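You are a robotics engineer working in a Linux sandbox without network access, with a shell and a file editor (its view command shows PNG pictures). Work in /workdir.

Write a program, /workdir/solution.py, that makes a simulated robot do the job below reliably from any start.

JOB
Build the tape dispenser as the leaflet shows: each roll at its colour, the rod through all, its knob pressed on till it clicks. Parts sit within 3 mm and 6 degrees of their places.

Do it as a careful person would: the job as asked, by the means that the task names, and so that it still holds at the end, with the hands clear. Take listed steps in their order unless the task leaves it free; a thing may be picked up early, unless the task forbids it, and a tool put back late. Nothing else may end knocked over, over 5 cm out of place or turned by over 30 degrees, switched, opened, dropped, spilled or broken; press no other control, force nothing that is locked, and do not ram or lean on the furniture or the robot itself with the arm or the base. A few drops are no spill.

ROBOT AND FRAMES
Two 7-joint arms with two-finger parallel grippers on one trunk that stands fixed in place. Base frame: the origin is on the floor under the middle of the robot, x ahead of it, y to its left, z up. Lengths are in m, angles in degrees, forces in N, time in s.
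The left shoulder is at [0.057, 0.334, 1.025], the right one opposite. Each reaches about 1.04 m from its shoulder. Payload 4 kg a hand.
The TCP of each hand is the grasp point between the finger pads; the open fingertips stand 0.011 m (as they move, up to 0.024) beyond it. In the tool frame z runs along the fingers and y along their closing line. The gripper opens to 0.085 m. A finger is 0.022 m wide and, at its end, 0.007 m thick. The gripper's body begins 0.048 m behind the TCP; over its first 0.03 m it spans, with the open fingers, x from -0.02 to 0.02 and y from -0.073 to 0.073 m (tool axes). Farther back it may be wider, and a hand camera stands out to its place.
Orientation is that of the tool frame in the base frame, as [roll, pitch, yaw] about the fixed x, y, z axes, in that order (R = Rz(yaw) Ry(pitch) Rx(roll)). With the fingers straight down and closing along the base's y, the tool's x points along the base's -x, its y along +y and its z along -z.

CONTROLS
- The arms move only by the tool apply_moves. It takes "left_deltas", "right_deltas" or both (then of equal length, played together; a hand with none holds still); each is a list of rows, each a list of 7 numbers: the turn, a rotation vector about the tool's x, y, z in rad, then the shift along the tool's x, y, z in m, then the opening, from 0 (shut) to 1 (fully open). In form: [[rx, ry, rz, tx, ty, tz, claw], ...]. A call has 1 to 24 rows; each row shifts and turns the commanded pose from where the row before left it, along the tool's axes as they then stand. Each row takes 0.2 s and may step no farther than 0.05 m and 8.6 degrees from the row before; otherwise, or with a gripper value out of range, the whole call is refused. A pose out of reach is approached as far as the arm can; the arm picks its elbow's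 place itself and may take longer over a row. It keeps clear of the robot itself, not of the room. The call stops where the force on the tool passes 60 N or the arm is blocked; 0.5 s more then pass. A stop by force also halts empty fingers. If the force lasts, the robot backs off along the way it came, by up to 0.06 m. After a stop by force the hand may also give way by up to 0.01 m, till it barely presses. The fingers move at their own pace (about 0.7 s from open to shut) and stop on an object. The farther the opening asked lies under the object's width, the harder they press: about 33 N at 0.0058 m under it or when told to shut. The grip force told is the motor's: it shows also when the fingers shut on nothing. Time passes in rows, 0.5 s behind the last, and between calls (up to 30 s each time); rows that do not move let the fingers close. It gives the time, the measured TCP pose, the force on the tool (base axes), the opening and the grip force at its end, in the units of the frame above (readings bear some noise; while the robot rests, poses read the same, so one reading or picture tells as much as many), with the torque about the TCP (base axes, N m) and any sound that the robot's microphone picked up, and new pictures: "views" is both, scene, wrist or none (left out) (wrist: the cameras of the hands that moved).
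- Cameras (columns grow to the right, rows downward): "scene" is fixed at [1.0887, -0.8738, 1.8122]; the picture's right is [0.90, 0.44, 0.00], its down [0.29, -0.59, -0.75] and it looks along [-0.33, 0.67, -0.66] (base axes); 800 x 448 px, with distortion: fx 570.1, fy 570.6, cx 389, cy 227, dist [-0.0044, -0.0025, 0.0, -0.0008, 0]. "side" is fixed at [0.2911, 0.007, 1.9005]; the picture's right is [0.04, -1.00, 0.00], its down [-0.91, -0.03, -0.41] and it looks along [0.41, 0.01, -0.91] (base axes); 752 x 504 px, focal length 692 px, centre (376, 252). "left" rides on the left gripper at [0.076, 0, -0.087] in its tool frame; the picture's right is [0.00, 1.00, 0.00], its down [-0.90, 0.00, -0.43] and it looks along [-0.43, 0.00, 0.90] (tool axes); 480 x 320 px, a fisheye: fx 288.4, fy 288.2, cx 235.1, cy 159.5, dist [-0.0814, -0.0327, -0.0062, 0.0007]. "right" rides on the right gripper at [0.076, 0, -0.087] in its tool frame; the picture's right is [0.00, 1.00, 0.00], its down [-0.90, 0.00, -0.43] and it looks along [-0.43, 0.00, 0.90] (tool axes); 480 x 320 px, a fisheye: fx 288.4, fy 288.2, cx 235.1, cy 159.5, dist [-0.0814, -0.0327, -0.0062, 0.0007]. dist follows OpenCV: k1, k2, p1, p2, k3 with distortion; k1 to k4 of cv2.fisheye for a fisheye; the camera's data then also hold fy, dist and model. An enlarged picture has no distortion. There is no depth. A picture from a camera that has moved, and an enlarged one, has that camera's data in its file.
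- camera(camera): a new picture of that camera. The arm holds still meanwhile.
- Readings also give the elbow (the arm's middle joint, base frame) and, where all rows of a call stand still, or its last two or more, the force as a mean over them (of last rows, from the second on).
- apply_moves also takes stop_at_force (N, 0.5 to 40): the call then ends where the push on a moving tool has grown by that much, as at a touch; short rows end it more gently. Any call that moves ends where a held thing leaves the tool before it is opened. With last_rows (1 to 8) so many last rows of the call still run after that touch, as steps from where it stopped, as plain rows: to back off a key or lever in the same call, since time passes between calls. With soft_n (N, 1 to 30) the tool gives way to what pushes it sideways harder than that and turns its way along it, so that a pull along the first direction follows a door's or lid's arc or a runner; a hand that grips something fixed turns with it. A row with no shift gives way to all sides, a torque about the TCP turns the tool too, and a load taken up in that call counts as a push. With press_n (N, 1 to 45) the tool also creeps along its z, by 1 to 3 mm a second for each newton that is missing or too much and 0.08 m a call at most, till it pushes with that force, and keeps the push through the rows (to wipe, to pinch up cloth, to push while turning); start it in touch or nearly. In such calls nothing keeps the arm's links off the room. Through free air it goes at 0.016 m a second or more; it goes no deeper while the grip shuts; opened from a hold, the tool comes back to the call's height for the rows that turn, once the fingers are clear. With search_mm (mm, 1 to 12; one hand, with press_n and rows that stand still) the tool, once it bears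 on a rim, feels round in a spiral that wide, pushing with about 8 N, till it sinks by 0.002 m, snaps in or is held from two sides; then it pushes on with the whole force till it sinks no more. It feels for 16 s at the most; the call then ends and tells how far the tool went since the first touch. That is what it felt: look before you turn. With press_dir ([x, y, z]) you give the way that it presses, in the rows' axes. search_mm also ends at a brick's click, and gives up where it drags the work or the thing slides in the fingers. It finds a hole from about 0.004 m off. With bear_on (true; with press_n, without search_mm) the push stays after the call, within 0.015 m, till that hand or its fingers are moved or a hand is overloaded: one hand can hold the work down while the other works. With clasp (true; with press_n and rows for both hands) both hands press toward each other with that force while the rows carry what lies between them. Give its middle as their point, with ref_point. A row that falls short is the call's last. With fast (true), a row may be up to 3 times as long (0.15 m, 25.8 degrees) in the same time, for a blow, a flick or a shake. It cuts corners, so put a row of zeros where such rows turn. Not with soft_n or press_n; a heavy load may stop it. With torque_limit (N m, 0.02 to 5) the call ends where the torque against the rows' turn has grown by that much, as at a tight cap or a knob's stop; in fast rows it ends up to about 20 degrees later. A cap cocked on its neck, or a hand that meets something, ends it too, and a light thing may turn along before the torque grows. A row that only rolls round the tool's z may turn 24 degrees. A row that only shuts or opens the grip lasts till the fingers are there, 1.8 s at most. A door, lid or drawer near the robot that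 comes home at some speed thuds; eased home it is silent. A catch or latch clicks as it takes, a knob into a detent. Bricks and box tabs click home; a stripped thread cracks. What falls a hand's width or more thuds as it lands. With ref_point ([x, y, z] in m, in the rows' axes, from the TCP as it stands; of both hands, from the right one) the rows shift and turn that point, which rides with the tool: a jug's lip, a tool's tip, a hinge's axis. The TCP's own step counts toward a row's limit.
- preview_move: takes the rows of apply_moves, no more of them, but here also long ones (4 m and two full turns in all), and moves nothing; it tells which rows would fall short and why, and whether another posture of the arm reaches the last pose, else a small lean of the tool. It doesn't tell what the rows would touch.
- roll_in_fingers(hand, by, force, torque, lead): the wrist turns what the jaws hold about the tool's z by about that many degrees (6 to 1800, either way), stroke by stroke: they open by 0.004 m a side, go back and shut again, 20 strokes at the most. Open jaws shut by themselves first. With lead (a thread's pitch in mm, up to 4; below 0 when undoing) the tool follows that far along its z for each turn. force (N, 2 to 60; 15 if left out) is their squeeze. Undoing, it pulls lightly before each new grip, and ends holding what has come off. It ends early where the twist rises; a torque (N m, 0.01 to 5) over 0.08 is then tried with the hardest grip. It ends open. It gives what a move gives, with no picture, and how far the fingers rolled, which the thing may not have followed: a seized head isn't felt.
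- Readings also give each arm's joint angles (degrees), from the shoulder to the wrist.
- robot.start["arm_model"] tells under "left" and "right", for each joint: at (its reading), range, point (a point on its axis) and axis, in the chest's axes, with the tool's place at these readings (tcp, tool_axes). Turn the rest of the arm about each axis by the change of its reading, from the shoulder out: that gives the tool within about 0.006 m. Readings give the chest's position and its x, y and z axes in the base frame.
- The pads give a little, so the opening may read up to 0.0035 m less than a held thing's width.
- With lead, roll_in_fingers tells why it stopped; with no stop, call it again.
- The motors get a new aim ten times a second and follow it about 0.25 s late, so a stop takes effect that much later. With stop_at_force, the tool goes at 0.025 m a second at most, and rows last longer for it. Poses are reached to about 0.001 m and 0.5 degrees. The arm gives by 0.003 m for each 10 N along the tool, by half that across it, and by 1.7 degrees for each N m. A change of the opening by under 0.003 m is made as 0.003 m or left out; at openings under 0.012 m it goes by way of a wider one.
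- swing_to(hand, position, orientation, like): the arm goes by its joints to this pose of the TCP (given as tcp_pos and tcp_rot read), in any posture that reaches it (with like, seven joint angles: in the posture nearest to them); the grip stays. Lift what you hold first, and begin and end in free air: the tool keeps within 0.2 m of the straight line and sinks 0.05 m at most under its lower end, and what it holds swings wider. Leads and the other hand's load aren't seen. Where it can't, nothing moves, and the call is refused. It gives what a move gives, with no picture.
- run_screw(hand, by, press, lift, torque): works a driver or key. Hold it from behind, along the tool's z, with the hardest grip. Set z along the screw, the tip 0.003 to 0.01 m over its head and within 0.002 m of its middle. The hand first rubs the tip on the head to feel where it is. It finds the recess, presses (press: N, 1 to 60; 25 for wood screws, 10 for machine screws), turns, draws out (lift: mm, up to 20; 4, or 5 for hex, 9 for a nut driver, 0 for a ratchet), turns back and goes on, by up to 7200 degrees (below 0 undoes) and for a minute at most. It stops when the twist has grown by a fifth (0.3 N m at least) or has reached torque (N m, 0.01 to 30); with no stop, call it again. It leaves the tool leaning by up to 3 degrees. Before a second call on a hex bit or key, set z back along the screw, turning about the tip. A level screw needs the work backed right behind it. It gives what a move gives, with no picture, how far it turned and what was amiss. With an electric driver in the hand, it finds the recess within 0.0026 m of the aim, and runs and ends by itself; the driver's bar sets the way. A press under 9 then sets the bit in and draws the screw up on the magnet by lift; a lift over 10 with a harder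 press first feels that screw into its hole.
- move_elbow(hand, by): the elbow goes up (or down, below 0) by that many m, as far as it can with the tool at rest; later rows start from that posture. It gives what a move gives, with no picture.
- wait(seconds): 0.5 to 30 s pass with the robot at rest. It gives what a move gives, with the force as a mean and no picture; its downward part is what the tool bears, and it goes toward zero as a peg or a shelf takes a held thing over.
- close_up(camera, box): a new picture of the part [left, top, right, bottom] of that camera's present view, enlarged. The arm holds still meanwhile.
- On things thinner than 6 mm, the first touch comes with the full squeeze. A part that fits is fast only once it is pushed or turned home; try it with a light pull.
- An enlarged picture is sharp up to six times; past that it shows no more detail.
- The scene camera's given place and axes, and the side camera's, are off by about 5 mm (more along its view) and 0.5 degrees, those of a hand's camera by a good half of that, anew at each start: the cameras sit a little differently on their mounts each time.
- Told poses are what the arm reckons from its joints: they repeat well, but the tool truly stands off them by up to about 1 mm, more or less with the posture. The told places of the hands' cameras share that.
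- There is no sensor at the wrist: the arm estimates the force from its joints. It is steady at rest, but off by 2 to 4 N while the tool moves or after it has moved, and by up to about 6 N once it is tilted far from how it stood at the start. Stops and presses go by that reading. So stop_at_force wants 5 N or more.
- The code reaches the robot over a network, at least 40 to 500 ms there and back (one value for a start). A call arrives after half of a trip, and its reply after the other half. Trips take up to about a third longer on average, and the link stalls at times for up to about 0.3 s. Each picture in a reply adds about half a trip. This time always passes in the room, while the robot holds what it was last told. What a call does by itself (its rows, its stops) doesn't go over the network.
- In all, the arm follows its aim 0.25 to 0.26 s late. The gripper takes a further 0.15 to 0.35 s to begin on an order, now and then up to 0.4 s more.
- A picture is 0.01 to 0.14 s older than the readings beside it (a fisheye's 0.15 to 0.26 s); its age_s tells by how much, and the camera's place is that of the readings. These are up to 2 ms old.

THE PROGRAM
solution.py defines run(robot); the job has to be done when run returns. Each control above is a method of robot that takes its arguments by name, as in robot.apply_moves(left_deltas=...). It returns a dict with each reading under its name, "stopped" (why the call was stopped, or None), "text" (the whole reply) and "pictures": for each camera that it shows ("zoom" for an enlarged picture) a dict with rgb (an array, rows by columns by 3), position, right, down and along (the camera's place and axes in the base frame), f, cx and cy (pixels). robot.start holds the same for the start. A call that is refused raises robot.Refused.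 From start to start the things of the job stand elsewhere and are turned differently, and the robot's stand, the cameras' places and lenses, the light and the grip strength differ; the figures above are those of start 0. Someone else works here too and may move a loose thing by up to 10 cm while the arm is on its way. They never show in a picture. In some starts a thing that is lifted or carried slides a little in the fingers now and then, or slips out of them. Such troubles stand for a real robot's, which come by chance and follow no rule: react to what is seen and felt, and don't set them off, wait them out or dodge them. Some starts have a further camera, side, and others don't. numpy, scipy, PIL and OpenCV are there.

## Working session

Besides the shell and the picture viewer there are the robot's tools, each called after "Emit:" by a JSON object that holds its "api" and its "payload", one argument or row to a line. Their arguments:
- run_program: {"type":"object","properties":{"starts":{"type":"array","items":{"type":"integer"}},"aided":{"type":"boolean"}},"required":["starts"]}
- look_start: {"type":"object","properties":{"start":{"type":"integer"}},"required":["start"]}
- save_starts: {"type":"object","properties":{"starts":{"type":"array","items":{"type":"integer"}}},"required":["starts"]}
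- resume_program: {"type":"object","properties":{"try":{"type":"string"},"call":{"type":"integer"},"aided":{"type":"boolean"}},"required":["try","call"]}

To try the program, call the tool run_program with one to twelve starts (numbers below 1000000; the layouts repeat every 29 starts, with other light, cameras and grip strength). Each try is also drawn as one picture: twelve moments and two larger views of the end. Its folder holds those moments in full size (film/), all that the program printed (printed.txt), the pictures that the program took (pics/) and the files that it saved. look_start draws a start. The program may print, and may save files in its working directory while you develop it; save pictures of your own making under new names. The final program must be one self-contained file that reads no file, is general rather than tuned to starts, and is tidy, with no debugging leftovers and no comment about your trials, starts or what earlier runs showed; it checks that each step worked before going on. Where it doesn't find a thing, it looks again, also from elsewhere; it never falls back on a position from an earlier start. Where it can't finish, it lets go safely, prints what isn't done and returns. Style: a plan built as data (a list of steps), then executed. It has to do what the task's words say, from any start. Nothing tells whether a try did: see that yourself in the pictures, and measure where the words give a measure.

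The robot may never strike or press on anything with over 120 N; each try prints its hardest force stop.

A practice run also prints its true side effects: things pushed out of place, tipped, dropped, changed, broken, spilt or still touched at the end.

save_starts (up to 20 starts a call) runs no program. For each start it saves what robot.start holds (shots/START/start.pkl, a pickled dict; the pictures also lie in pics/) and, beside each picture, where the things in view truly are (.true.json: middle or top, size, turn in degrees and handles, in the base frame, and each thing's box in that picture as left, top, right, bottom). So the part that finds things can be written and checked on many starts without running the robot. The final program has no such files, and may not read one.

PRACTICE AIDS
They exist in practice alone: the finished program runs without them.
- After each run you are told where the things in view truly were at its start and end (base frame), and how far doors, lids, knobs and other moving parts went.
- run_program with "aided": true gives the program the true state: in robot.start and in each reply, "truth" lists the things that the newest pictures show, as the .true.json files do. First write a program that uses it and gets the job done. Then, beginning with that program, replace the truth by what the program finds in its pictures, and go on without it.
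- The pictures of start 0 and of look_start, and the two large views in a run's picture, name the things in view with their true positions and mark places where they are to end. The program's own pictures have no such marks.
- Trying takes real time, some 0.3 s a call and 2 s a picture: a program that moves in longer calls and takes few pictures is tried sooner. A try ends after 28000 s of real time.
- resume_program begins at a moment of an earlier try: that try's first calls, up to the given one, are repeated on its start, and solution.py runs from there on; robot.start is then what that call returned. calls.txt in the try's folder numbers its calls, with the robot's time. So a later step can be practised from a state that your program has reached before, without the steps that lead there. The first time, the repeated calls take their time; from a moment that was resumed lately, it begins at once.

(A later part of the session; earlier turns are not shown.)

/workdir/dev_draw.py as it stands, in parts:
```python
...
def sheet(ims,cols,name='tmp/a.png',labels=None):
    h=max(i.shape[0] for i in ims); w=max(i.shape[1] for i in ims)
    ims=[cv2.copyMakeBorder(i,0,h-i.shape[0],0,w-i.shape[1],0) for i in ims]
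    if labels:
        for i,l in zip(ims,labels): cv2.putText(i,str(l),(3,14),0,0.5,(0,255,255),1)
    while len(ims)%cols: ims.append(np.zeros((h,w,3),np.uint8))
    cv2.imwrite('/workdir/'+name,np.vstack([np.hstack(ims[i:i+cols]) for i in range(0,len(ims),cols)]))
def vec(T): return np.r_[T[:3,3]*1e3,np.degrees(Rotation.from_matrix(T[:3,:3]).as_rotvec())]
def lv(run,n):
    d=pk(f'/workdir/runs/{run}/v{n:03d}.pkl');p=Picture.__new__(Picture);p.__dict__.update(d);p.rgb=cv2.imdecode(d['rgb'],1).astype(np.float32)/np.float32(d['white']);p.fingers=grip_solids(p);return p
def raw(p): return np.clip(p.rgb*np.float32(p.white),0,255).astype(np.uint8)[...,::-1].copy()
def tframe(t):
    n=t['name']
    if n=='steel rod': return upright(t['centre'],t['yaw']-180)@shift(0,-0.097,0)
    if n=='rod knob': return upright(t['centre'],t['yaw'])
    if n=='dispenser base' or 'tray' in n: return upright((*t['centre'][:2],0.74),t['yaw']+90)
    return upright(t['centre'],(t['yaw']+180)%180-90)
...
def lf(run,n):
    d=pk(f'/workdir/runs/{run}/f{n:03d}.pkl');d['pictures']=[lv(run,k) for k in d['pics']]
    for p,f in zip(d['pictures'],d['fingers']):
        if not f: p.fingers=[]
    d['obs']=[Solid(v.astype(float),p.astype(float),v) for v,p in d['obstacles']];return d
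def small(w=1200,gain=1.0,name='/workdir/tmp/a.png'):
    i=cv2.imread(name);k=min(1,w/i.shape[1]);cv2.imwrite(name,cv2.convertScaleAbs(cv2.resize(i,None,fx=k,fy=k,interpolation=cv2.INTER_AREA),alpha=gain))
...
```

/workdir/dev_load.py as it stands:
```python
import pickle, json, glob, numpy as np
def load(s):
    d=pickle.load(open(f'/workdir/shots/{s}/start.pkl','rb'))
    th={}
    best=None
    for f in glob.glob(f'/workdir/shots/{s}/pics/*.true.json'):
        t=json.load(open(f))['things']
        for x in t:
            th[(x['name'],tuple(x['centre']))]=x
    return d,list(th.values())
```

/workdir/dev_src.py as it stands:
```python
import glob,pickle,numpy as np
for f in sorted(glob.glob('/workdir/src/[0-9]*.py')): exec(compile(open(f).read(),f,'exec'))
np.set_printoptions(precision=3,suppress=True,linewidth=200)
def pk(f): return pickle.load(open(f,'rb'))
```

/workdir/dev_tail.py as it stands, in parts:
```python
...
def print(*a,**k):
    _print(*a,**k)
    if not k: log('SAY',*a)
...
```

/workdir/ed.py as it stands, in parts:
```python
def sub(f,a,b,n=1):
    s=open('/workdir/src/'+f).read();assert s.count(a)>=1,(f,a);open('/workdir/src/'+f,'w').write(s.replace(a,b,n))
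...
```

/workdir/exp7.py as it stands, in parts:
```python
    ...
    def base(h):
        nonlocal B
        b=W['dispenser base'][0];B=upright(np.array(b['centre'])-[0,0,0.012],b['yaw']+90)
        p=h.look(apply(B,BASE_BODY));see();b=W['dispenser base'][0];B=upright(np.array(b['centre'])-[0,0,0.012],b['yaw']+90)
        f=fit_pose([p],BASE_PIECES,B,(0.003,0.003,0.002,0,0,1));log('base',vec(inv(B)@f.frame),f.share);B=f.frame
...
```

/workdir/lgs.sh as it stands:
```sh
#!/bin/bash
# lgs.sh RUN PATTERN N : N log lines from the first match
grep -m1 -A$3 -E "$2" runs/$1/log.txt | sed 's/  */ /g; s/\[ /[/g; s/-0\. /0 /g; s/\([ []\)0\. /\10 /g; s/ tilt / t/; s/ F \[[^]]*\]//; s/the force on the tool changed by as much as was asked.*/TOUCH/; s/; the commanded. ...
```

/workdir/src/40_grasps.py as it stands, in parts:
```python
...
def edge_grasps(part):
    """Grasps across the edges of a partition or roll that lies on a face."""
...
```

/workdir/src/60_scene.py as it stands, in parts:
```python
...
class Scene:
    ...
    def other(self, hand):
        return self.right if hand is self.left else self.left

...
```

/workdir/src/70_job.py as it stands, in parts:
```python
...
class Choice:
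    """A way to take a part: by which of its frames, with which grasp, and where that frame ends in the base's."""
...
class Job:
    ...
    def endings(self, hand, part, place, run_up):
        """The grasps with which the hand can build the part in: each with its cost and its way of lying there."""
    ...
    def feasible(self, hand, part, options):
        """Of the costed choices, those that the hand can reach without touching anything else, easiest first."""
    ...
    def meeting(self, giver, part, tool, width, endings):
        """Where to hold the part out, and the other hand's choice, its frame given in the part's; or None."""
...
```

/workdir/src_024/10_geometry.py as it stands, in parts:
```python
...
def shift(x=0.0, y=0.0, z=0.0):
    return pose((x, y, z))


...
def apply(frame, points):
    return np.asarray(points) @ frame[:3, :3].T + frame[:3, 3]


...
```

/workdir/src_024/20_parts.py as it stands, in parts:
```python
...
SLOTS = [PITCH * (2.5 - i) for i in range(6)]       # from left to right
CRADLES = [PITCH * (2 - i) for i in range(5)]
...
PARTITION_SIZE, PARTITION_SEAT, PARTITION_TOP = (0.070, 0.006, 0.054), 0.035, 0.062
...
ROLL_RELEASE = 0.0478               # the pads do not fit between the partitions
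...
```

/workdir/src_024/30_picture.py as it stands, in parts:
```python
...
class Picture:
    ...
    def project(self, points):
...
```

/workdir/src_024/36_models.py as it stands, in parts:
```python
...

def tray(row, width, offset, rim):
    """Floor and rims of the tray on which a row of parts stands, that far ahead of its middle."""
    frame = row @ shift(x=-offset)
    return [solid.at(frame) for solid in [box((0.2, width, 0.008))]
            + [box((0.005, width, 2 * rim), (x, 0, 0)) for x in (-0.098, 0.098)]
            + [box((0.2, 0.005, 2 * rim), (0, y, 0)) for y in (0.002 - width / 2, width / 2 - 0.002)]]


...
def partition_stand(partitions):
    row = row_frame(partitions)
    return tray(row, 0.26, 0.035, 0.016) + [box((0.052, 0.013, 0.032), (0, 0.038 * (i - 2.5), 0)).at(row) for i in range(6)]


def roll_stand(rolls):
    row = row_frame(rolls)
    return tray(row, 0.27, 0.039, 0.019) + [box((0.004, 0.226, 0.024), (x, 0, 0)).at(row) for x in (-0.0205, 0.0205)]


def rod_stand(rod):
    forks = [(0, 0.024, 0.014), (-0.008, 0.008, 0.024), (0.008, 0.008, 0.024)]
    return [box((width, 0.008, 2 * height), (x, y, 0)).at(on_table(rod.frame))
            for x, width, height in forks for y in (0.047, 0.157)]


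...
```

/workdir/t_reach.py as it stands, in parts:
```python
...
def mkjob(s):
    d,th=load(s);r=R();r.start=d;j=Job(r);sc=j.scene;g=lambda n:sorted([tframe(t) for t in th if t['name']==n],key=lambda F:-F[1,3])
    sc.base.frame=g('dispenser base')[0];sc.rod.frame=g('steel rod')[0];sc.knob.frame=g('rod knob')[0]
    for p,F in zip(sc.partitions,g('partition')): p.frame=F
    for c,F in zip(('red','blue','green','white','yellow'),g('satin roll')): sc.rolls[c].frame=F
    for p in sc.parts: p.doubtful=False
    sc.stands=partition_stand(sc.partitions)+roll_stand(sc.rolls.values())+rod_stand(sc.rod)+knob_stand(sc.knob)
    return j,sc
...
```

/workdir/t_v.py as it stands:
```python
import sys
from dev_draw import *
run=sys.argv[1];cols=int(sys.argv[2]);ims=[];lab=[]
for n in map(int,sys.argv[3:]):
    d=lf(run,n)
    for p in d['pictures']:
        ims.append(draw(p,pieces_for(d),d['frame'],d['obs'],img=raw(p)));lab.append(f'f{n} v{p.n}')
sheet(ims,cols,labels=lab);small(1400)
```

```bash
cd /workdir && python t_v.py 025_start20 4 144 145 146 && python - <<'E'
import pickle,numpy as np
d=pickle.load(open('/workdir/runs/025_start20/s07.pkl','rb'))
for t in d['truth']:
    if 'rod' in t['name'] or 'tray' in t['name']: print({k:v for k,v in t.items() if k not in('box',)})
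print(np.round(d['parts'][-2][0],4))
E
```

```text
{'name': 'steel rod', 'centre': [0.691, -0.144, 0.755], 'size': [0.022, 0.022, 0.214], 'yaw': -179.0, 'tilt': 90, 'foot_top_z': [0.741, 0.77]}
{'name': 'rod knob', 'centre': [0.635, 0.324, 0.755], 'size': [0.022, 0.022, 0.022], 'yaw': -3.0, 'tilt': 90, 'foot_top_z': [0.743, 0.767]}
{'name': 'satin roll tray', 'centre': [0.696, -0.191, 0.749], 'size': [0.27, 0.2, 0.019], 'yaw': -88.0, 'tilt': 0, 'foot_top_z': [0.74, 0.759]}
{'name': 'partition tray', 'centre': [0.694, 0.367, 0.748], 'size': [0.26, 0.2, 0.016], 'yaw': -93.0, 'tilt': 0, 'foot_top_z': [0.74, 0.756]}
[[ 9.985e-01 -5.390e-02  2.800e-03  7.042e-01]
 [ 5.400e-02  9.977e-01 -4.180e-02 -2.407e-01]
 [-5.000e-04  4.190e-02  9.991e-01  7.545e-01]
 [ 0.000e+00  0.000e+00  0.000e+00  1.000e+00]]
```

View /workdir/tmp/a.png

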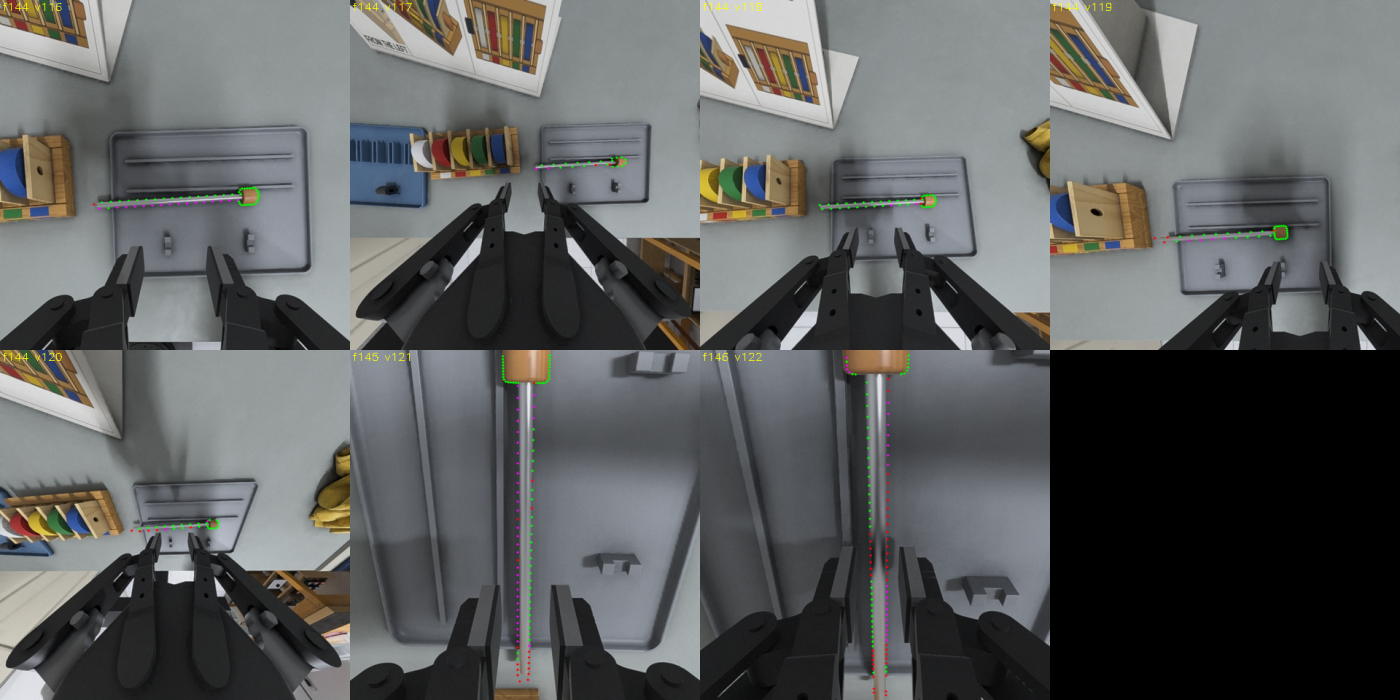

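```bash
cd /workdir && cat > t_rim.py <<'E'
from dev_draw import *
run='025_start20'
ims=[]
for n in (116,118,119,120):
    p=lv(run,n);t=[t for t in p.truth if t['name']=='satin roll tray'][0]
    F=tframe(t);up=3
    c=apply(F,[(x,y,0) for x in(-.1,.1) for y in(-.135,.135)]);px=p.project(c);lo=np.clip(px.min(0)-15,0,None).astype(int);hi=(px.max(0)+15).astype(int)
    img=cv2.resize(raw(p),None,fx=up,fy=up,interpolation=cv2.INTER_CUBIC)
    for h,col in((0.0,(255,0,0)),(0.008,(0,255,0)),(0.012,(0,255,255)),(0.019,(0,0,255))):
        for s in np.linspace(-.9,.9,7):
            for q in [(s*.1,-.135,h),(s*.1,.135,h),(-.1,s*.135,h),(.1,s*.135,h)]:
                u=(p.project(apply(F,[q]))[0]+.5)*up-.5;cv2.circle(img,tuple(int(x*16) for x in u),20,col,-1,cv2.LINE_AA,4)
    ims.append(img[lo[1]*up:hi[1]*up,lo[0]*up:hi[0]*up])
sheet(ims,2);small(1600)
E
python t_rim.py
```

```text
(no output)
```

View /workdir/tmp/a.png

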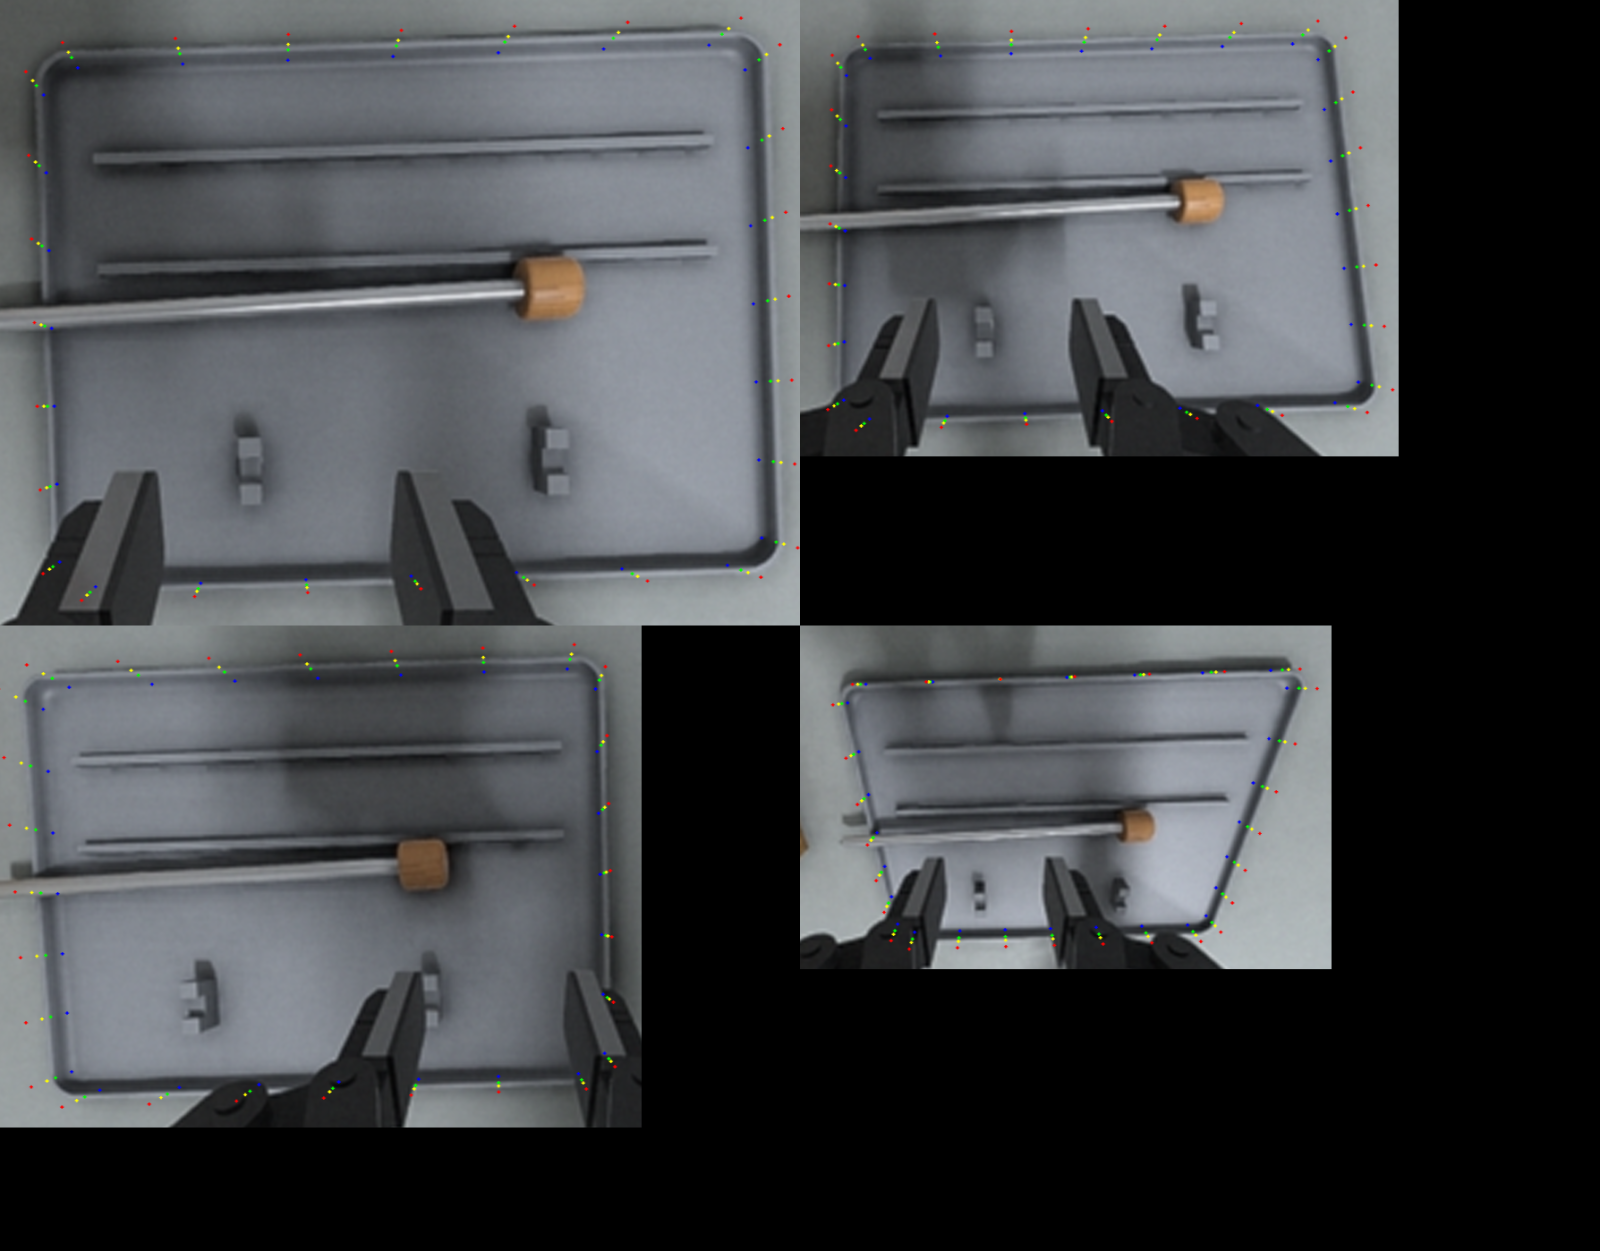

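```bash
cd /workdir && grep -n "SAY\|DRAG" runs/025_start22/log.txt | cut -c1-150; ls runs/025_start22/ | grep -v "^[vf][0-9]"; W=200 ./lgs.sh 025_start22 "test drop in hole" 48 | grep -v best_fit
```

```text
105:SAY partition into slot 2: test drop 0.0
123:DRAG partition [732.9 418.2 774.6] [  3.9 -14.5   0. ]
128:SAY partition into slot 2: the partition cannot be gripped where it lies
162:DRAG partition [738.  410.3 772.3] [-29.   -7.8   0. ]
167:SAY partition into slot 2: the partition cannot be gripped where it lies
187:DRAG partition [726.1 408.5 775.8] [ 25.  -43.3   0. ]
192:SAY partition into slot 2: the partition cannot be gripped where it lies
242:SAY test: base belief moved at partition into slot 3
246:SAY partition into slot 3: the partition is not where it was
297:SAY partition into slot 4: the partition is not where it was
339:SAY partition into slot 5: the partition is not where it was
367:SAY partition into slot 5: test drop 0.1
408:SAY partition into slot 6: the partition is not where it was
501:SAY roll onto mark 3: test drop 0.6
550:SAY roll onto mark 4: test drop 0.0
618:SAY rod through all: test drop 0.7
661:SAY rod through all: the rod's tip cannot be brought before the hole
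722:SAY rod through all: test drop in hole 0
761:SAY rod through all: the right hand did not get where it was sent
804:SAY rod through all: the right hand did not get where it was sent
847:SAY rod through all: the right hand did not get where it was sent
890:SAY rod through all: the right hand did not get where it was sent
933:SAY rod through all: the right hand did not get where it was sent
941:SAY Not done: rod through all; knob onto the rod; knob pressed till it clicks; last look at rod, rolls and knob; hands clear
calls.txt
film
film.png
log.txt
pics
printed.txt
s01.pkl
s02.pkl
s03.pkl
s04.pkl
s05.pkl
s06.pkl
s07.pkl
s08.pkl
s09.pkl
s10.pkl
s11.pkl
s12.pkl
s13.pkl
s14.pkl
s15.pkl
s16.pkl
s17.pkl
s18.pkl
s19.pkl
solution.py
SAY rod through all: test drop in hole 0
 state 14
 #571 t1000.7 apply r p [610. -112.6 848.4] w 0.0414 q [-2 43 -14 94 -36 33 -89]
 #572 t1003.7 apply l p [479. 459.8 1029.2] w 0.0851 q [-10 4 15 112 -17 43 36]
 #573 t1006.8 apply r p [576.8 -104. 887.5] w 0.0414 q [14 35 -9 92 -4 39 -72]
 #574 t1009.9 apply r p [543.6 -95.6 925.4] w 0.0414 q [30 26 -4 104 28 33 -55]
 #575 search v[202] rod 2.8s 0.65 [617 -93 753 -2 2 -22] err [3.3 0.8 -21.4| 0.61 [614 -94 775 -16 -92 -17] err [0.1 0.8 6.5] yaw |
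 #576 t1014.7 apply r p [578.6 -4.8 896.2] w 0.0414 q [39 37 -2 90 29 37 -61]
 #578 t1017.0 apply r p [592.4 124.8 848.1] w 0.0414 q [46 53 -4 65 28 50 -64]
 #580 t1019.3 apply r p [572.1 -4.4 848. ] w 0.0414 q [60 42 23 104 47 15 -89]
 #582 t1021.5 apply r p [593.1 -133.8 848.6] w 0.0414 q [21 36 -7 102 34 25 -54]
 #584 t1024.2 apply r p [661.5 -4.5 851.5] w 0.0414 q [25 64 -12 37 11 80 -32]
 #585 search v[203, 204, 205, 206, 207] rod 13.3s 0.53 [616 -94 756 -6 -68 -22] err [0.3 -0.2 -2.7] y| 0.48 [616 -94 757 55 -150 9] err [-94.8 -15.6 -11. |
 #586 t1044.4 apply r p [638.6 -59.3 854. ] w 0.0355 q [6 56 -16 59 -12 67 -56]
 #587 t1047.7 apply r p [615. -113.1 849.9] w 0.0355 q [-8 47 -18 92 -41 38 -83]
 #588 f255 v[208] pick_up rod 0.66/0.23/77 d [-0.3 -0.2 -0.1 0 0 0.1] err [-0.1 0.8 0 ] yaw 43.8 t81
 #589 t1049.4 apply r p [613.4 -112.7 815.7] w 0.0355 q [-9 51 -20 93 -42 34 -79]
 #590 t1052.1 feel r p [610.6 -112. 771.2] w 0.0355 q [-10 56 -22 94 -44 29 -74]
 #591 f256 v[209] pick_up rod 0.70/0.16/49 d [-0.4 2.5 -0.9 0 0 -0.1] err [0.6 3.4 -0.4] yaw 43.7 t81
 #592 t1053.8 apply r p [610.7 -112. 771.5] w 0.0218 q [-10 56 -22 94 -44 29 -74]
 #593 t1055.5 apply r p [603.1 -133.8 771.3] w 0.0218 q [-13 55 -22 96 -44 29 -72]
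 #594 t1056.9 apply r p [603.1 -134.1 770.9] w 0.0218 q [-13 56 -22 96 -44 29 -71]
SAY rod through all: the right hand did not get where it was sent
 state 15
 #595 t1058.9 apply r p [602. -135. 845.2] w 0.0215 q [-10 46 -18 95 -42 38 -80]
 #596 t1060.4 apply r p [603.6 -134.1 852.8] w 0.0215 q [-11 45 -19 95 -42 38 -79]
 #597 t1061.8 apply r p [610. -111.8 852.3] w 0.0215 q [-8 46 -18 93 -42 38 -82]
 #598 t1065.9 feel r p [611.2 -111.9 771.5] w 0.0215 q [-10 56 -22 94 -43 29 -75]
 #599 t1068.0 apply r p [611.2 -111.9 771.5] w 0.0318 q [-10 56 -22 94 -43 29 -75]
 #600 t1070.0 apply r p [611. -111.8 850.4] w 0.0318 q [-8 46 -18 93 -41 38 -83]
 #601 t1073.3 apply r p [577.6 -103. 888.3] w 0.0318 q [12 36 -9 89 -7 44 -68]
 #602 t1076.3 apply r p [543.8 -93. 924.7] w 0.0318 q [31 26 -3 103 27 33 -54]
```

```bash
cd /workdir && sed -n 105,240p runs/025_start22/log.txt | grep -v "^    #" | sed 's/  */ /g' | cut -c1-170 | head -70
```

```text
SAY partition into slot 2: test drop 0.0
 state 1
 #88 search v[34] partition 1.5s 0.96 [733 416 769 -11 46 173] err [ 0.1 -3.9 -5. ] y| 0.95 [725 412 826 -10 -97 11] err [-8.2 -8.4 52.5] y|
 #98 search v[35, 36, 37, 38, 39] partition 5.3s 0.86 [ 733 417 774 -1 -54 -170] err [-0.3 -3. -0.4] y| 0.60 [726 416 783 -17 88 -19] err [-6.8 -4.1 9.3] y|
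 #98 f32 v[35, 36, 37, 38, 39] best_fit partition 0.85/0.57/423 d [-0.2 -0.4 1.5 3.5 0.2 -1.3] err [-0.1 -1.8 0.6] yaw 0.1 tilt 46
 #98 f33 v[35, 36, 37, 38, 39] best_fit partition 0.57/0.18/264 d [ 2.9 2.4 -1.4 -1. 0.1 -3.6] err [-8.1 -3. 5.7] yaw -0.2 tilt 46
 #98 f34 v[35, 36, 37, 38, 39] best_fit partition 0.99/0.69/322 d [ -2.3 6.9 5.5 -10. -13.1 -1. ] err [-0.2 0.4 -1.6] yaw -0.3 tilt 46
 #98 f35 v[35, 36, 37, 38, 39] best_fit partition 0.84/0.56/420 d [-0.4 0.9 5.9 9. -6.4 2.8] err [-0.1 -1.8 0.6] yaw 0.1 tilt 46
 #98 f36 v[35, 36, 37, 38, 39] best_fit partition 0.19/0.03/71 d [ 0.2 3.1 -3.5 13.4 -2.7 3.4] err [-0.5 -6.1 -8.5] yaw 5.2 tilt 46
 #98 f37 v[35, 36, 37, 38, 39] best_fit partition 0.90/0.29/447 d [-0. 3.2 3.9 1.7 -0.7 0.8] err [-0.1 -1.8 -4.5] yaw -0.9 tilt 46
 hole 3.68
 hole 0.07
DRAG partition [732.9 418.2 774.6] [ 3.9 -14.5 0. ]
SAY partition into slot 2: the partition cannot be gripped where it lies
 state 2
 #106 search v[40] partition 1.7s 0.94 [737 411 785 135 2 4] err [-1.3 2.2 10.9] y| 0.82 [ 739 414 757 -2 86 -155] err [ 1. 4.7 -16.6|
 #116 search v[41, 42, 43, 44, 45] partition 5.5s 0.85 [ 740 412 773 2 -164 74] err [ 1.7 2.8 -1. ] y| 0.71 [ 738 414 751 -107 -1 1] err [ 0.2 4.9 -22.6|
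 #116 f38 v[41, 42, 43, 44, 45] best_fit partition 0.62/0.31/409 d [ 1. 6.8 3. 15.3 0.7 1.4] err [ 0.5 5. -8.1] yaw -0.1 tilt 45
 #116 f39 v[41, 42, 43, 44, 45] best_fit partition 0.72/0.23/303 d [ 0.2 6.4 1.3 -12.3 1. 0.2] err [ 0.4 4.3 -29.1] yaw -0.0 tilt 45
 #116 f40 v[41, 42, 43, 44, 45] best_fit partition 0.63/0.32/415 d [-1.3 2.8 -2.3 4.5 0.7 -1.6] err [ 0.5 5. -8.1] yaw -0.0 tilt 45
 #116 f41 v[41, 42, 43, 44, 45] best_fit partition 0.63/0.22/501 d [ 1.5 -3.4 0.2 -11.2 -3.8 -0.3] err [0.3 4.5 8.4] yaw 0.0 tilt 45
 #116 f42 v[41, 42, 43, 44, 45] best_fit partition 0.62/0.32/407 d [ 1.1 -20.9 -2.2 -25.8 1.1 0.3] err [ 0.5 5. -8.1] yaw -0.1 tilt 45
 #116 f43 v[41, 42, 43, 44, 45] best_fit partition 0.70/0.14/542 d [-0. 4.3 -2.7 -2.3 1.4 2.5] err [0.2 4.7 3.3] yaw 4.8 tilt 45
 hole 0.28
 hole 0.84
 #126 search v[46, 47, 48, 49, 50] partition 5.9s 0.84 [ 740 411 773 2 -71 -165] err [ 1.7 2. -1.3] y| 0.70 [738 414 754 66 0 0] err [ -0.1 4.6 -20.3|
 #126 f44 v[46, 47, 48, 49, 50] best_fit partition 0.89/0.47/730 d [ 1.8 0.2 -0.8 0.6 -1.4 0.2] err [-0. 1.3 -1.7] yaw -0.0 tilt 45
 #126 f45 v[46, 47, 48, 49, 50] best_fit partition 0.56/0.09/379 d [ 0.1 10.4 3.8 48.4 0.3 -0.2] err [ 0.1 5.3 -9.2] yaw 0.2 tilt 45
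 #126 f46 v[46, 47, 48, 49, 50] best_fit partition 0.32/0.01/241 d [ 0.2 -9.7 -0.7 -3.7 2.8 -14.9] err [ -9.8 -8. -10.7] yaw 0.3 tilt 5
 #126 f47 v[46, 47, 48, 49, 50] best_fit partition 0.47/0.03/282 d [ 1. -10.3 4.9 -42.4 2.8 -1.1] err [-0.1 5.9 -5.3] yaw 0.9 tilt 45
 #126 f48 v[46, 47, 48, 49, 50] best_fit partition 0.57/0.08/376 d [ 1.6 19.8 3.3 -24.9 -1.4 -0.2] err [ 0. 5.2 -9.2] yaw 0.2 tilt 45
 #126 f49 v[46, 47, 48, 49, 50] best_fit partition 0.89/0.47/731 d [-0. -0. 0. -0. 0. -0.] err [-0. 1.3 -1.7] yaw -0.0 tilt 45
 hole 4.00
 hole 0.06
DRAG partition [738. 410.3 772.3] [-29. -7.8 0. ]
SAY partition into slot 2: the partition cannot be gripped where it lies
 state 3
 #134 search v[51] partition 1.8s 0.97 [727 409 780 127 5 -6] err [0.5 4.6 6.2] yaw | 0.94 [717 406 818 -25 -91 21] err [-9.3 1.9 43.6] y|
 #144 search v[52, 53, 54, 55, 56] partition 6.0s 0.84 [ 727 408 771 1 -160 81] err [ 0.7 3.9 -2.6] y| 0.73 [727 408 760 -73 -1 -1] err [ 1.5 4.2 -14. |
 #144 f50 v[52, 53, 54, 55, 56] best_fit partition 0.67/0.31/527 d [ 0.6 -3.2 -3.1 5.1 -0.1 0.8] err [0.1 4.5 1.8] yaw 0.0 tilt 45
 #144 f51 v[52, 53, 54, 55, 56] best_fit partition 0.65/0.26/509 d [-1.1 -5.5 2.5 7.4 0.6 1.1] err [ 0.3 5. -8.1] yaw 0.1 tilt 45
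 #144 f52 v[52, 53, 54, 55, 56] best_fit partition 0.52/0.04/302 d [ 0.4 0. 0.6 -0.8 0.1 3.1] err [ 0.4 5.8 -22.3] yaw 0.6 tilt 45
 #144 f53 v[52, 53, 54, 55, 56] best_fit partition 0.60/0.12/484 d [-0.8 0.6 -0.2 -2.7 0.9 2.8] err [-0.3 4.4 6.9] yaw 5.7 tilt 45
 #144 f54 v[52, 53, 54, 55, 56] best_fit partition 0.63/0.12/500 d [ 0.3 -19. -1.2 -22.8 0.2 0.1] err [ 0.3 5.1 -10. ] yaw -0.1 tilt 45
 #144 f55 v[52, 53, 54, 55, 56] best_fit partition 0.67/0.31/527 d [-0. -0. -0. 0. -0. 0.] err [0.1 4.5 1.8] yaw 0.0 tilt 45
 hole 0.35
 hole 0.93
DRAG partition [726.1 408.5 775.8] [ 25. -43.3 0. ]
SAY partition into slot 2: the partition cannot be gripped where it lies
 state 4
 #152 search v[57] partition 1.4s 0.92 [751 393 792 -1 -86 -9] err [-5.3 -0.6 21.4] y| 0.84 [ 752 388 842 0 -114 -10] err [-4.3 -6.3 70.8] y|
 #162 search v[58, 59, 60, 61, 62] partition 5.9s 0.81 [755 395 778 6 0 175] err [-1.5 0.6 6.7] y| 0.65 [748 395 789 -4 -91 -5] err [-7.6 0.9 18.1] y|
 #162 f56 v[58, 59, 60, 61, 62] best_fit partition 0.99/0.97/356 d [-1.2 0.2 -7.4 0.3 4. -0.3] err [-0.8 0.4 -0.7] yaw 0.6 tilt 0
 #162 f57 v[58, 59, 60, 61, 62] best_fit partition 0.67/0.15/329 d [-0.3 -0.4 0.2 -0.3 3. 0.1] err [-7.8 0.6 17.8] yaw 0.5 tilt 0
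 #162 f58 v[58, 59, 60, 61, 62] best_fit partition 0.60/0.12/348 d [ 1.2 -0.1 -0.2 -0. -2.6 0.2] err [ 1.9 -0.3 18.6] yaw 0.6 tilt 0
 #162 f59 v[58, 59, 60, 61, 62] best_fit partition 0.67/0.17/331 d [-3.8 0.7 2.3 0.4 -2.1 4.3] err [-7.8 0.6 17.8] yaw 0.5 tilt 0
 #162 f60 v[58, 59, 60, 61, 62] best_fit partition 0.99/0.97/356 d [-0.7 0.2 1.3 0.2 -0. -0.3] err [-0.8 0.4 -0.7] yaw 0.6 tilt 0
 #162 f61 v[58, 59, 60, 61, 62] best_fit partition 0.99/0.98/358 d [ 0. 0. -0. -0. -0. -0.] err [-0.8 0.4 -0.7] yaw 0.6 tilt 0
 hole 0.60
 hole 0.22
 #164 f62 v[63] pick_up partition 1.00/1.00/85 d [-0.1 0.3 -1.4 0. -0.3 -0.1] err [-0.9 0.6 -2.2] yaw 0.5 tilt 0
 #167 f63 v[64] pick_up partition 0.99/0.65/145 d [ 0.1 -0.4 0.4 -0.3 -1.2 0. ] err [-0.9 0.3 -1.8] yaw 0.5 tilt 0
 #172 f64 v[65] track_base base 0.19/0.04/88 d [-4.6 1. -4.6 0. 0. 0.1] err [-6.9 23.7 -5.6] yaw -0.3 tilt 0
 #174 search v[66] base 0.6s 0.72 [714 175 740 0 0 159] err [2.2 3. 0. ] yaw | 0.50 [730 218 740 0 0 -20] err [17.9 46.1 0. ] y|
 #176 search v[67] base 0.5s 0.73 [713 176 740 0 0 160] err [0.9 3.6 0. ] yaw | 0.57 [720 196 740 0 0 -21] err [ 8.3 24.2 0. ] y|
 #176 f65 v[67] best_fit base 0.88/0.81/232 d [ 0.1 -2.9 -1. 0. 0. -0.4] err [ 0. 0.8 -1. ] yaw -0.3 tilt 0
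 #176 f66 v[67] best_fit base 0.41/0.15/107 d [ 0.2 -3.1 -0.4 0. 0. 0.2] err [ 7.4 21.2 -0.4] yaw -0.3 tilt 0
 #176 f67 v[67] best_fit base 0.19/0.10/50 d [-5.4 1. 0. 0. 0. -2. ] err [10.5 3.5 0. ] yaw 7.8 tilt 0
 #176 f68 v[67] best_fit base 0.88/0.81/232 d [-1.2 -2.9 -1. 0. 0. 0.2] err [ 0. 0.8 -1. ] yaw -0.3 tilt 0
 #178 f69 v[68] track_base base 0.97/0.91/469 d [ 0.2 -0.4 0.1 0. 0. -0. ] err [ 0.1 0.4 -0.9] yaw -0.3 tilt 0
```

```bash
cd /workdir && python t_v.py 025_start22 3 35 && cp tmp/a.png tmp/b.png; grep -n "press\|#10[0-4]\|#13[0-2]\|#14[5-9]" runs/025_start22/log.txt | sed 's/  */ /g' | cut -c1-170 | head -20
```

```text
125: #100 t177.8 apply l p [726.9 418.3 829.8] F [2.3, 0.1, 0.0] w 0.034 q [-7 50 4 71 -8 44 14]
126: #101 t179.5 feel l p [727.3 417.7 817.5] F [0.6, 1.4, 1.5] w 0.034 q [-6 51 4 72 -8 42 14] stopped in row 5 (left hand): the force on the tool changed by as much as 
127: #102 t180.9 apply l p [732.1 406.9 816.4] F [-0.3, 4.5, 6.9] w 0.0348 q [-5 52 5 71 -7 42 12]
130: #103 t182.6 apply l p [730.9 403.7 844.1] F [1.9, 1.2, -1.6] w 0.034 q [-5 50 5 70 -7 46 11]
131: #104 t184.0 apply l p [732.4 406.8 849.8] F [1.8, -0.2, -0.8] w 0.034 q [-5 49 5 70 -7 46 11]
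166: #130 t242.2 apply l p [705.3 403.2 816.1] F [3.9, 2.1, 5.7] w 0.0344 q [ -3 49 8 78 -12 38 16]
169: #131 t243.8 apply l p [703. 402.4 844.2] F [0.8, 1.5, -0.2] w 0.034 q [ -3 46 9 77 -12 42 16]
170: #132 t245.3 apply l p [705.6 403.2 849.6] F [0.6, 0.0, -1.0] w 0.034 q [ -3 46 8 77 -12 42 16]
188: #145 t282.7 apply l p [720.3 408.8 849.3] F [1.0, 1.0, 0.5] w 0.034 q [ 0 48 15 72 -19 47 21]
189: #146 t284.3 apply l p [719.8 408.2 825. ] F [2.2, 1.0, 1.3] w 0.034 q [ 0 50 15 74 -20 44 21]
190: #147 t285.7 feel l p [720.7 408.2 822. ] F [1.6, 1.2, 1.0] w 0.034 q [ 0 50 14 74 -20 43 21] stopped in row 4 (left hand): the force on the tool changed by as much a
191: #148 t289.0 apply l p [746.5 368.4 821.4] F [-1.2, 4.9, 7.8] w 0.0348 q [ 4 53 16 68 -19 46 15]
194: #149 t290.6 apply l p [746. 365.4 843.8] F [1.7, 0.8, 0.0] w 0.034 q [ 4 52 16 67 -18 49 15]
941:SAY Not done: rod through all; knob onto the rod; knob pressed till it clicks; last look at rod, rolls and knob; hands clear
```

View /workdir/tmp/b.png

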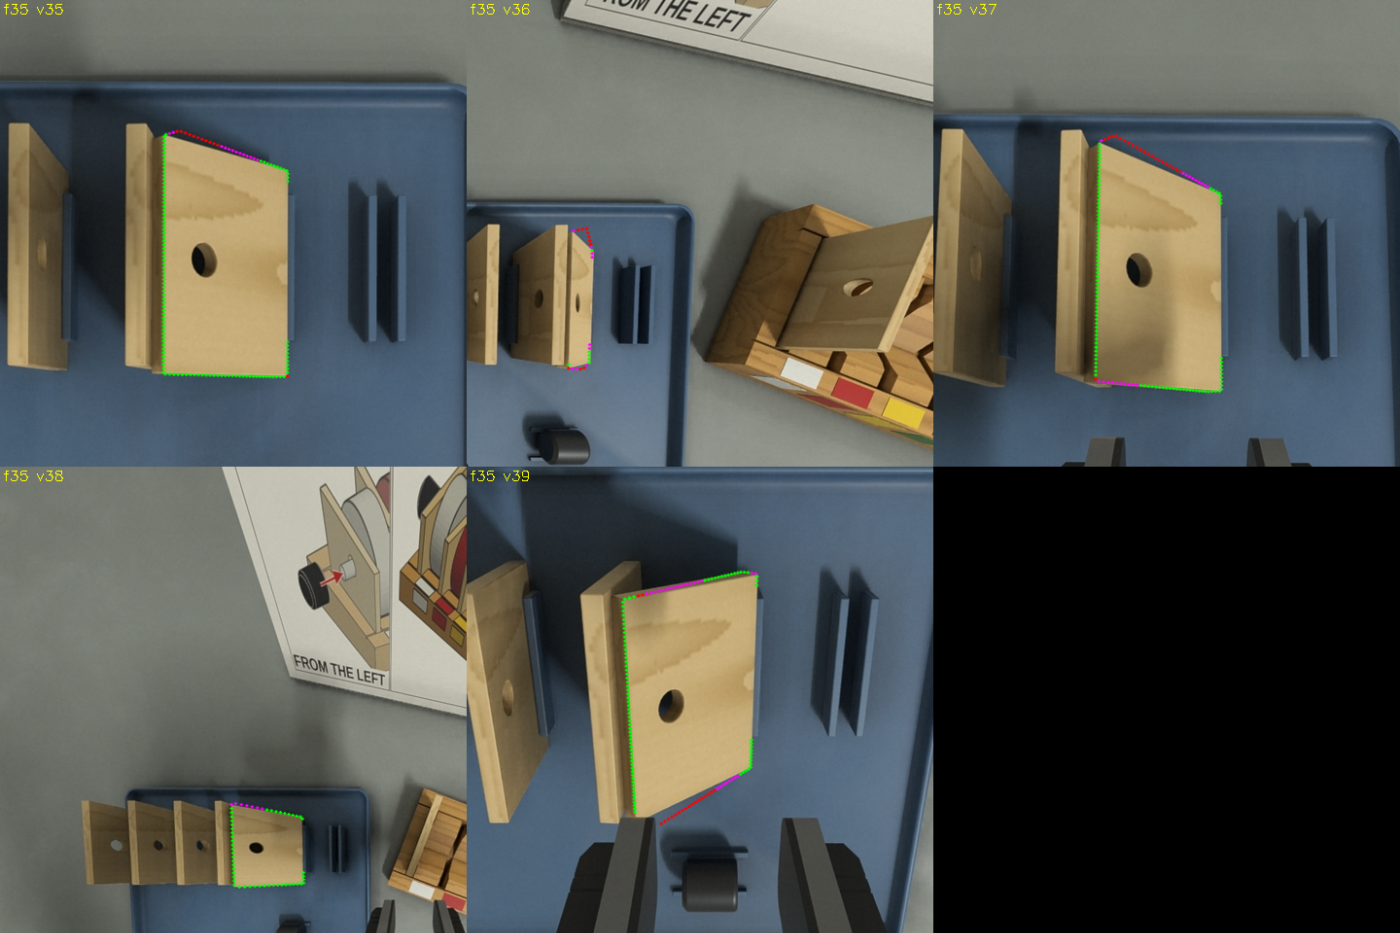

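```bash
cd /workdir && cat t_reach.py | head -40; cat dev_src.py; cat ed.py; cat t_edge.py
```

```text
from dev_draw import *
from dev_load import load
import time,sys
class R: pass
def mkjob(s):
    d,th=load(s);r=R();r.start=d;j=Job(r);sc=j.scene;g=lambda n:sorted([tframe(t) for t in th if t['name']==n],key=lambda F:-F[1,3])
    sc.base.frame=g('dispenser base')[0];sc.rod.frame=g('steel rod')[0];sc.knob.frame=g('rod knob')[0]
    for p,F in zip(sc.partitions,g('partition')): p.frame=F
    for c,F in zip(('red','blue','green','white','yellow'),g('satin roll')): sc.rolls[c].frame=F
    for p in sc.parts: p.doubtful=False
    sc.stands=partition_stand(sc.partitions)+roll_stand(sc.rolls.values())+rod_stand(sc.rod)+knob_stand(sc.knob)
    return j,sc
def ang(T): return round(np.degrees(np.arccos(min(1,-T[2,2]))))
if __name__=='__main__':
  for s in range(29):
    j,sc=mkjob(s);o=[];t0=time.time();worst=0
    def do(hands,part,place,ru=0):
        global worst
        for h in hands:
            c=j.direct_choice(h,part,place,ru)
            if c:
                T=sc.base.frame@c.place@c.grasp.tool;P=c.frame@c.grasp.tool
                st=max(np.linalg.norm(apply(X,(0,0,-WRIST_LENGTH))-h.shoulder) for X in(T,P,sc.base.frame@c.place@shift(y=ru)@c.grasp.tool));worst=max(worst,st)
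                cl=clearance(T,Grasp(None,c.grasp.width,c.grasp.width+.008),sc.things(part),np.array([0,0,1.]))
                o.append(f"{h.name[0]}{ang(T)}{'*'*(c.grasp.cost>0)}{'!' if cl<0.0005 else ''}");part.place=c.place;sc.move_base(sc.base.frame);return
        o.append('NONE')
    for y,p in zip(SLOTS,sc.partitions[::-1]): do(j.hands,p,shift(0,y,PARTITION_SEAT))
    for y,c in zip(CRADLES,COLOURS): do(j.hands[::-1],sc.rolls[c],shift(0,y,ROLL_RELEASE))
    do([j.right],sc.rod,shift(0,ROD_HOME-.0005,HOLE_HEIGHT),-.21);do([j.left],sc.knob,shift(0,ROD_HOME+KNOB_ON_ROD,ROD_REST),.028)
    print(s,*o,f'{worst:.3f} {time.time()-t0:.0f}s')
import glob,pickle,numpy as np
for f in sorted(glob.glob('/workdir/src/[0-9]*.py')): exec(compile(open(f).read(),f,'exec'))
np.set_printoptions(precision=3,suppress=True,linewidth=200)
def pk(f): return pickle.load(open(f,'rb'))
def sub(f,a,b,n=1):
    s=open('/workdir/src/'+f).read();assert s.count(a)>=1,(f,a);open('/workdir/src/'+f,'w').write(s.replace(a,b,n))
def between(f,a,b,new):
    s=open('/workdir/src/'+f).read();i=s.index(a);j=s.index(b,i) if b else len(s);open('/workdir/src/'+f,'w').write(s[:i]+new+s[j:])
from t_reach import *
rng=np.random.default_rng(1)
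for s in (1,4,6,22,7):
  o=[]
  for case in range(10):
    j,sc=mkjob(s);isroll=case>=8
    for y,p in zip(SLOTS,sc.partitions[1:]+sc.partitions[:1]*isroll): p.place=shift(0,y,PARTITION_SEAT)
    sc.move_base(sc.base.frame);p=sc.rolls['white'] if isroll else sc.partitions[0];F=p.frame
    side=90 if case%2 else -90
    if isroll: p.frame=F@shift(-0.07,0,-0.018)@turn('x',side) if case==8 else F@shift(0.10,0,-0.022)@turn('x',side);sc.rod.doubtful=True
    elif case<4: p.frame=F@shift(0,-0.05,-0.012)@turn('z',rng.uniform(-20,20))@turn('x',side)
    elif case<6: p.frame=F@shift(-0.075,-0.05,-0.024)@turn('z',rng.uniform(-180,180))@turn('x',side)
    else: p.frame=F@shift(0,-0.06,-0.014)@turn('x',side+rng.choice([-16,16]))
    place=shift(0,CRADLES[0],ROLL_RELEASE) if isroll else shift(0,SLOTS[-1],PARTITION_SEAT);t0=time.time();r='NONE'
    for h in j.hands:
        c=j.edge_choice(h,p,place,0)
        if c:
            fr,c2=j.meeting(h,p,c.grasp.tool,c.grasp.width,j.endings(sc.other(h),p,place,0));A=fr@c.grasp.tool;B=fr@c2.frame@c2.grasp.tool
            r=f"{h.name[0]}{c.grasp.width*1e3:.0f} c{c.grasp.cost:.2f} t{ang(c.frame@c.grasp.tool)} q{h.posture_for(c.frame@c.grasp.tool)[6]:.0f}/{h.posture_for(A)[6]:.0f}/{sc.other(h).posture_for(B)[6]:.0f} V{ang(A)},{ang(B)}";break
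    o.append(f'{r} {time.time()-t0:.0f}s')
  print(s,' | '.join(o))
```

```bash
cd /workdir && python - <<'E'
from ed import *
sub('36_models.py','''def tray(row, width, offset, rim):
    """Floor and rims of the tray on which a row of parts stands, that far ahead of its middle."""
    frame = row @ shift(x=-offset)
''','''def tray(row, width, offset, rim=0.011):
    """Floor and rims of the tray on which a row of parts stands, that far ahead of its middle."""
    frame = row @ shift(x=-offset)
''')
sub('36_models.py','tray(row, 0.26, 0.035, 0.016)','tray(row, 0.26, 0.035)')
sub('36_models.py','tray(row, 0.27, 0.039, 0.019)','tray(row, 0.27, 0.039)')
sub('36_models.py','(-0.008, 0.008, 0.024), (0.008, 0.008, 0.024)]','(-0.008, 0.008, 0.019), (0.008, 0.008, 0.019)]')
E
cat > t_state.py <<'E'
from t_reach import *
def state(run,n):
    s=int(run.split('start')[1])%29;j,sc=mkjob(s);d=pk(f'/workdir/runs/{run}/s{n:02d}.pkl')
    for p,(F,dbt,pl,rest) in zip(sc.parts,d['parts']): p.frame,p.doubtful,p.place,p.rest=F,dbt,pl,rest
    sc.marks=d['marks'];return j,sc,d
E
cat > t1.py <<'E'
from t_state import *
j,sc,d=state('025_start22',1)
p=[p for p in sc.partitions if p.doubtful][0];p.frame=lf('025_start22',34)['frame'];p.doubtful=False
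for n in (34,35,37):
  p.frame=lf('025_start22',n)['frame'];print(vec(p.frame))
  place=shift(0,SLOTS[1],PARTITION_SEAT)
  for h in j.hands:
    ok=list(j.feasible(h,p,[(g.cost,Choice(p.frame,g)) for g in edge_grasps(p)]))
    en=j.endings(sc.other(h),p,place,0)
    print(h.name,len(ok),len(en),[(round(c.grasp.width*1e3),bool(j.meeting(h,p,c.grasp.tool,c.grasp.width,en))) for c in ok[:8]])
print(vec(sc.base.frame))
E
python t1.py
```

```text
[732.827 420.361 772.394  -0.428  70.024 165.687]
left 76 0 [(70, False), (70, False), (70, False), (70, False), (70, False), (70, False), (70, False), (70, False)]
right 0 24 []
[ 732.862  418.177  774.595    0.114  -59.582 -169.753]
left 86 0 [(70, False), (70, False), (70, False), (70, False), (70, False), (70, False), (70, False), (70, False)]
right 0 24 []
[732.92  418.233 769.53    0.568 168.042 -61.865]
left 80 0 [(70, False), (70, False), (70, False), (70, False), (70, False), (70, False), (70, False), (70, False)]
right 0 24 []
[709.049 193.185 739.007   0.      0.    -20.461]
```

```bash
cd /workdir && cat > t1.py <<'E'
from t_state import *
for s in range(29):
    j,sc=mkjob(s);p=sc.partitions[0];r=sc.rolls['red']
    print(s,vec(sc.base.frame)[[0,1,5]].round(),'R slots',[min(len(j.endings(j.right,p,shift(0,y,PARTITION_SEAT),0)),9) for y in SLOTS],'L slots',[min(len(j.endings(j.left,p,shift(0,y,PARTITION_SEAT),0)),9) for y in SLOTS],'L cradles',[min(9,len(j.endings(j.left,r,shift(0,y,ROLL_RELEASE),0))) for y in CRADLES],'R',[min(9,len(j.endings(j.right,r,shift(0,y,ROLL_RELEASE),0))) for y in CRADLES])
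E
python t1.py | sed 's/, //g'
```

```text
0 [756.  10.  -4.] R slots [999999] L slots [999999] L cradles [99999] R [99999]
1 [721. 155.   3.] R slots [999999] L slots [999999] L cradles [99999] R [89999]
2 [775.  95.   5.] R slots [999999] L slots [999999] L cradles [99999] R [99999]
3 [744. 101.  -7.] R slots [799999] L slots [999999] L cradles [99999] R [69999]
4 [770.  -9.  10.] R slots [999999] L slots [999999] L cradles [99999] R [99999]
5 [766.  -3.  13.] R slots [999999] L slots [999999] L cradles [99999] R [99999]
6 [776.  36.  -5.] R slots [999999] L slots [999999] L cradles [99999] R [99999]
7 [701.  -9.   2.] R slots [999999] L slots [999999] L cradles [99999] R [99999]
8 [746. 105.   1.] R slots [999999] L slots [999999] L cradles [99999] R [99999]
9 [716. 153.   5.] R slots [999999] L slots [999999] L cradles [99999] R [99999]
10 [744.  93.  -8.] R slots [999999] L slots [999999] L cradles [99999] R [69999]
11 [716.  99.   9.] R slots [999999] L slots [999999] L cradles [99999] R [99999]
12 [745. 106.   4.] R slots [999999] L slots [999999] L cradles [99999] R [99999]
13 [711. -10.   4.] R slots [999999] L slots [999999] L cradles [99999] R [99999]
14 [741.  74.  -8.] R slots [999999] L slots [999999] L cradles [99999] R [89999]
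15 [717.  70.   9.] R slots [999999] L slots [999999] L cradles [99999] R [99999]
16 [759.  84.   2.] R slots [999999] L slots [999999] L cradles [99999] R [99999]
17 [723.  -4. -11.] R slots [999999] L slots [999999] L cradles [99999] R [99999]
18 [705.  96.  10.] R slots [999999] L slots [999999] L cradles [99999] R [99999]
19 [723. 109.  -1.] R slots [999999] L slots [999999] L cradles [99999] R [99999]
20 [721. 104.   5.] R slots [999999] L slots [999999] L cradles [99999] R [99999]
21 [717.  85.  16.] R slots [999999] L slots [999999] L cradles [99999] R [99999]
22 [709. 193. -21.] R slots [000399] L slots [999999] L cradles [99999] R [00069]
23 [721.  84.   8.] R slots [999999] L slots [999999] L cradles [99999] R [99999]
24 [713.  43.   0.] R slots [999999] L slots [999999] L cradles [99999] R [99999]
25 [702. 179.   5.] R slots [999999] L slots [999999] L cradles [99999] R [89999]
26 [748.   5.   3.] R slots [999999] L slots [999999] L cradles [99999] R [99999]
27 [740. 104.   3.] R slots [999999] L slots [999999] L cradles [99999] R [99999]
28 [763.  94. -12.] R slots [099999] L slots [999999] L cradles [99999] R [27999]
```

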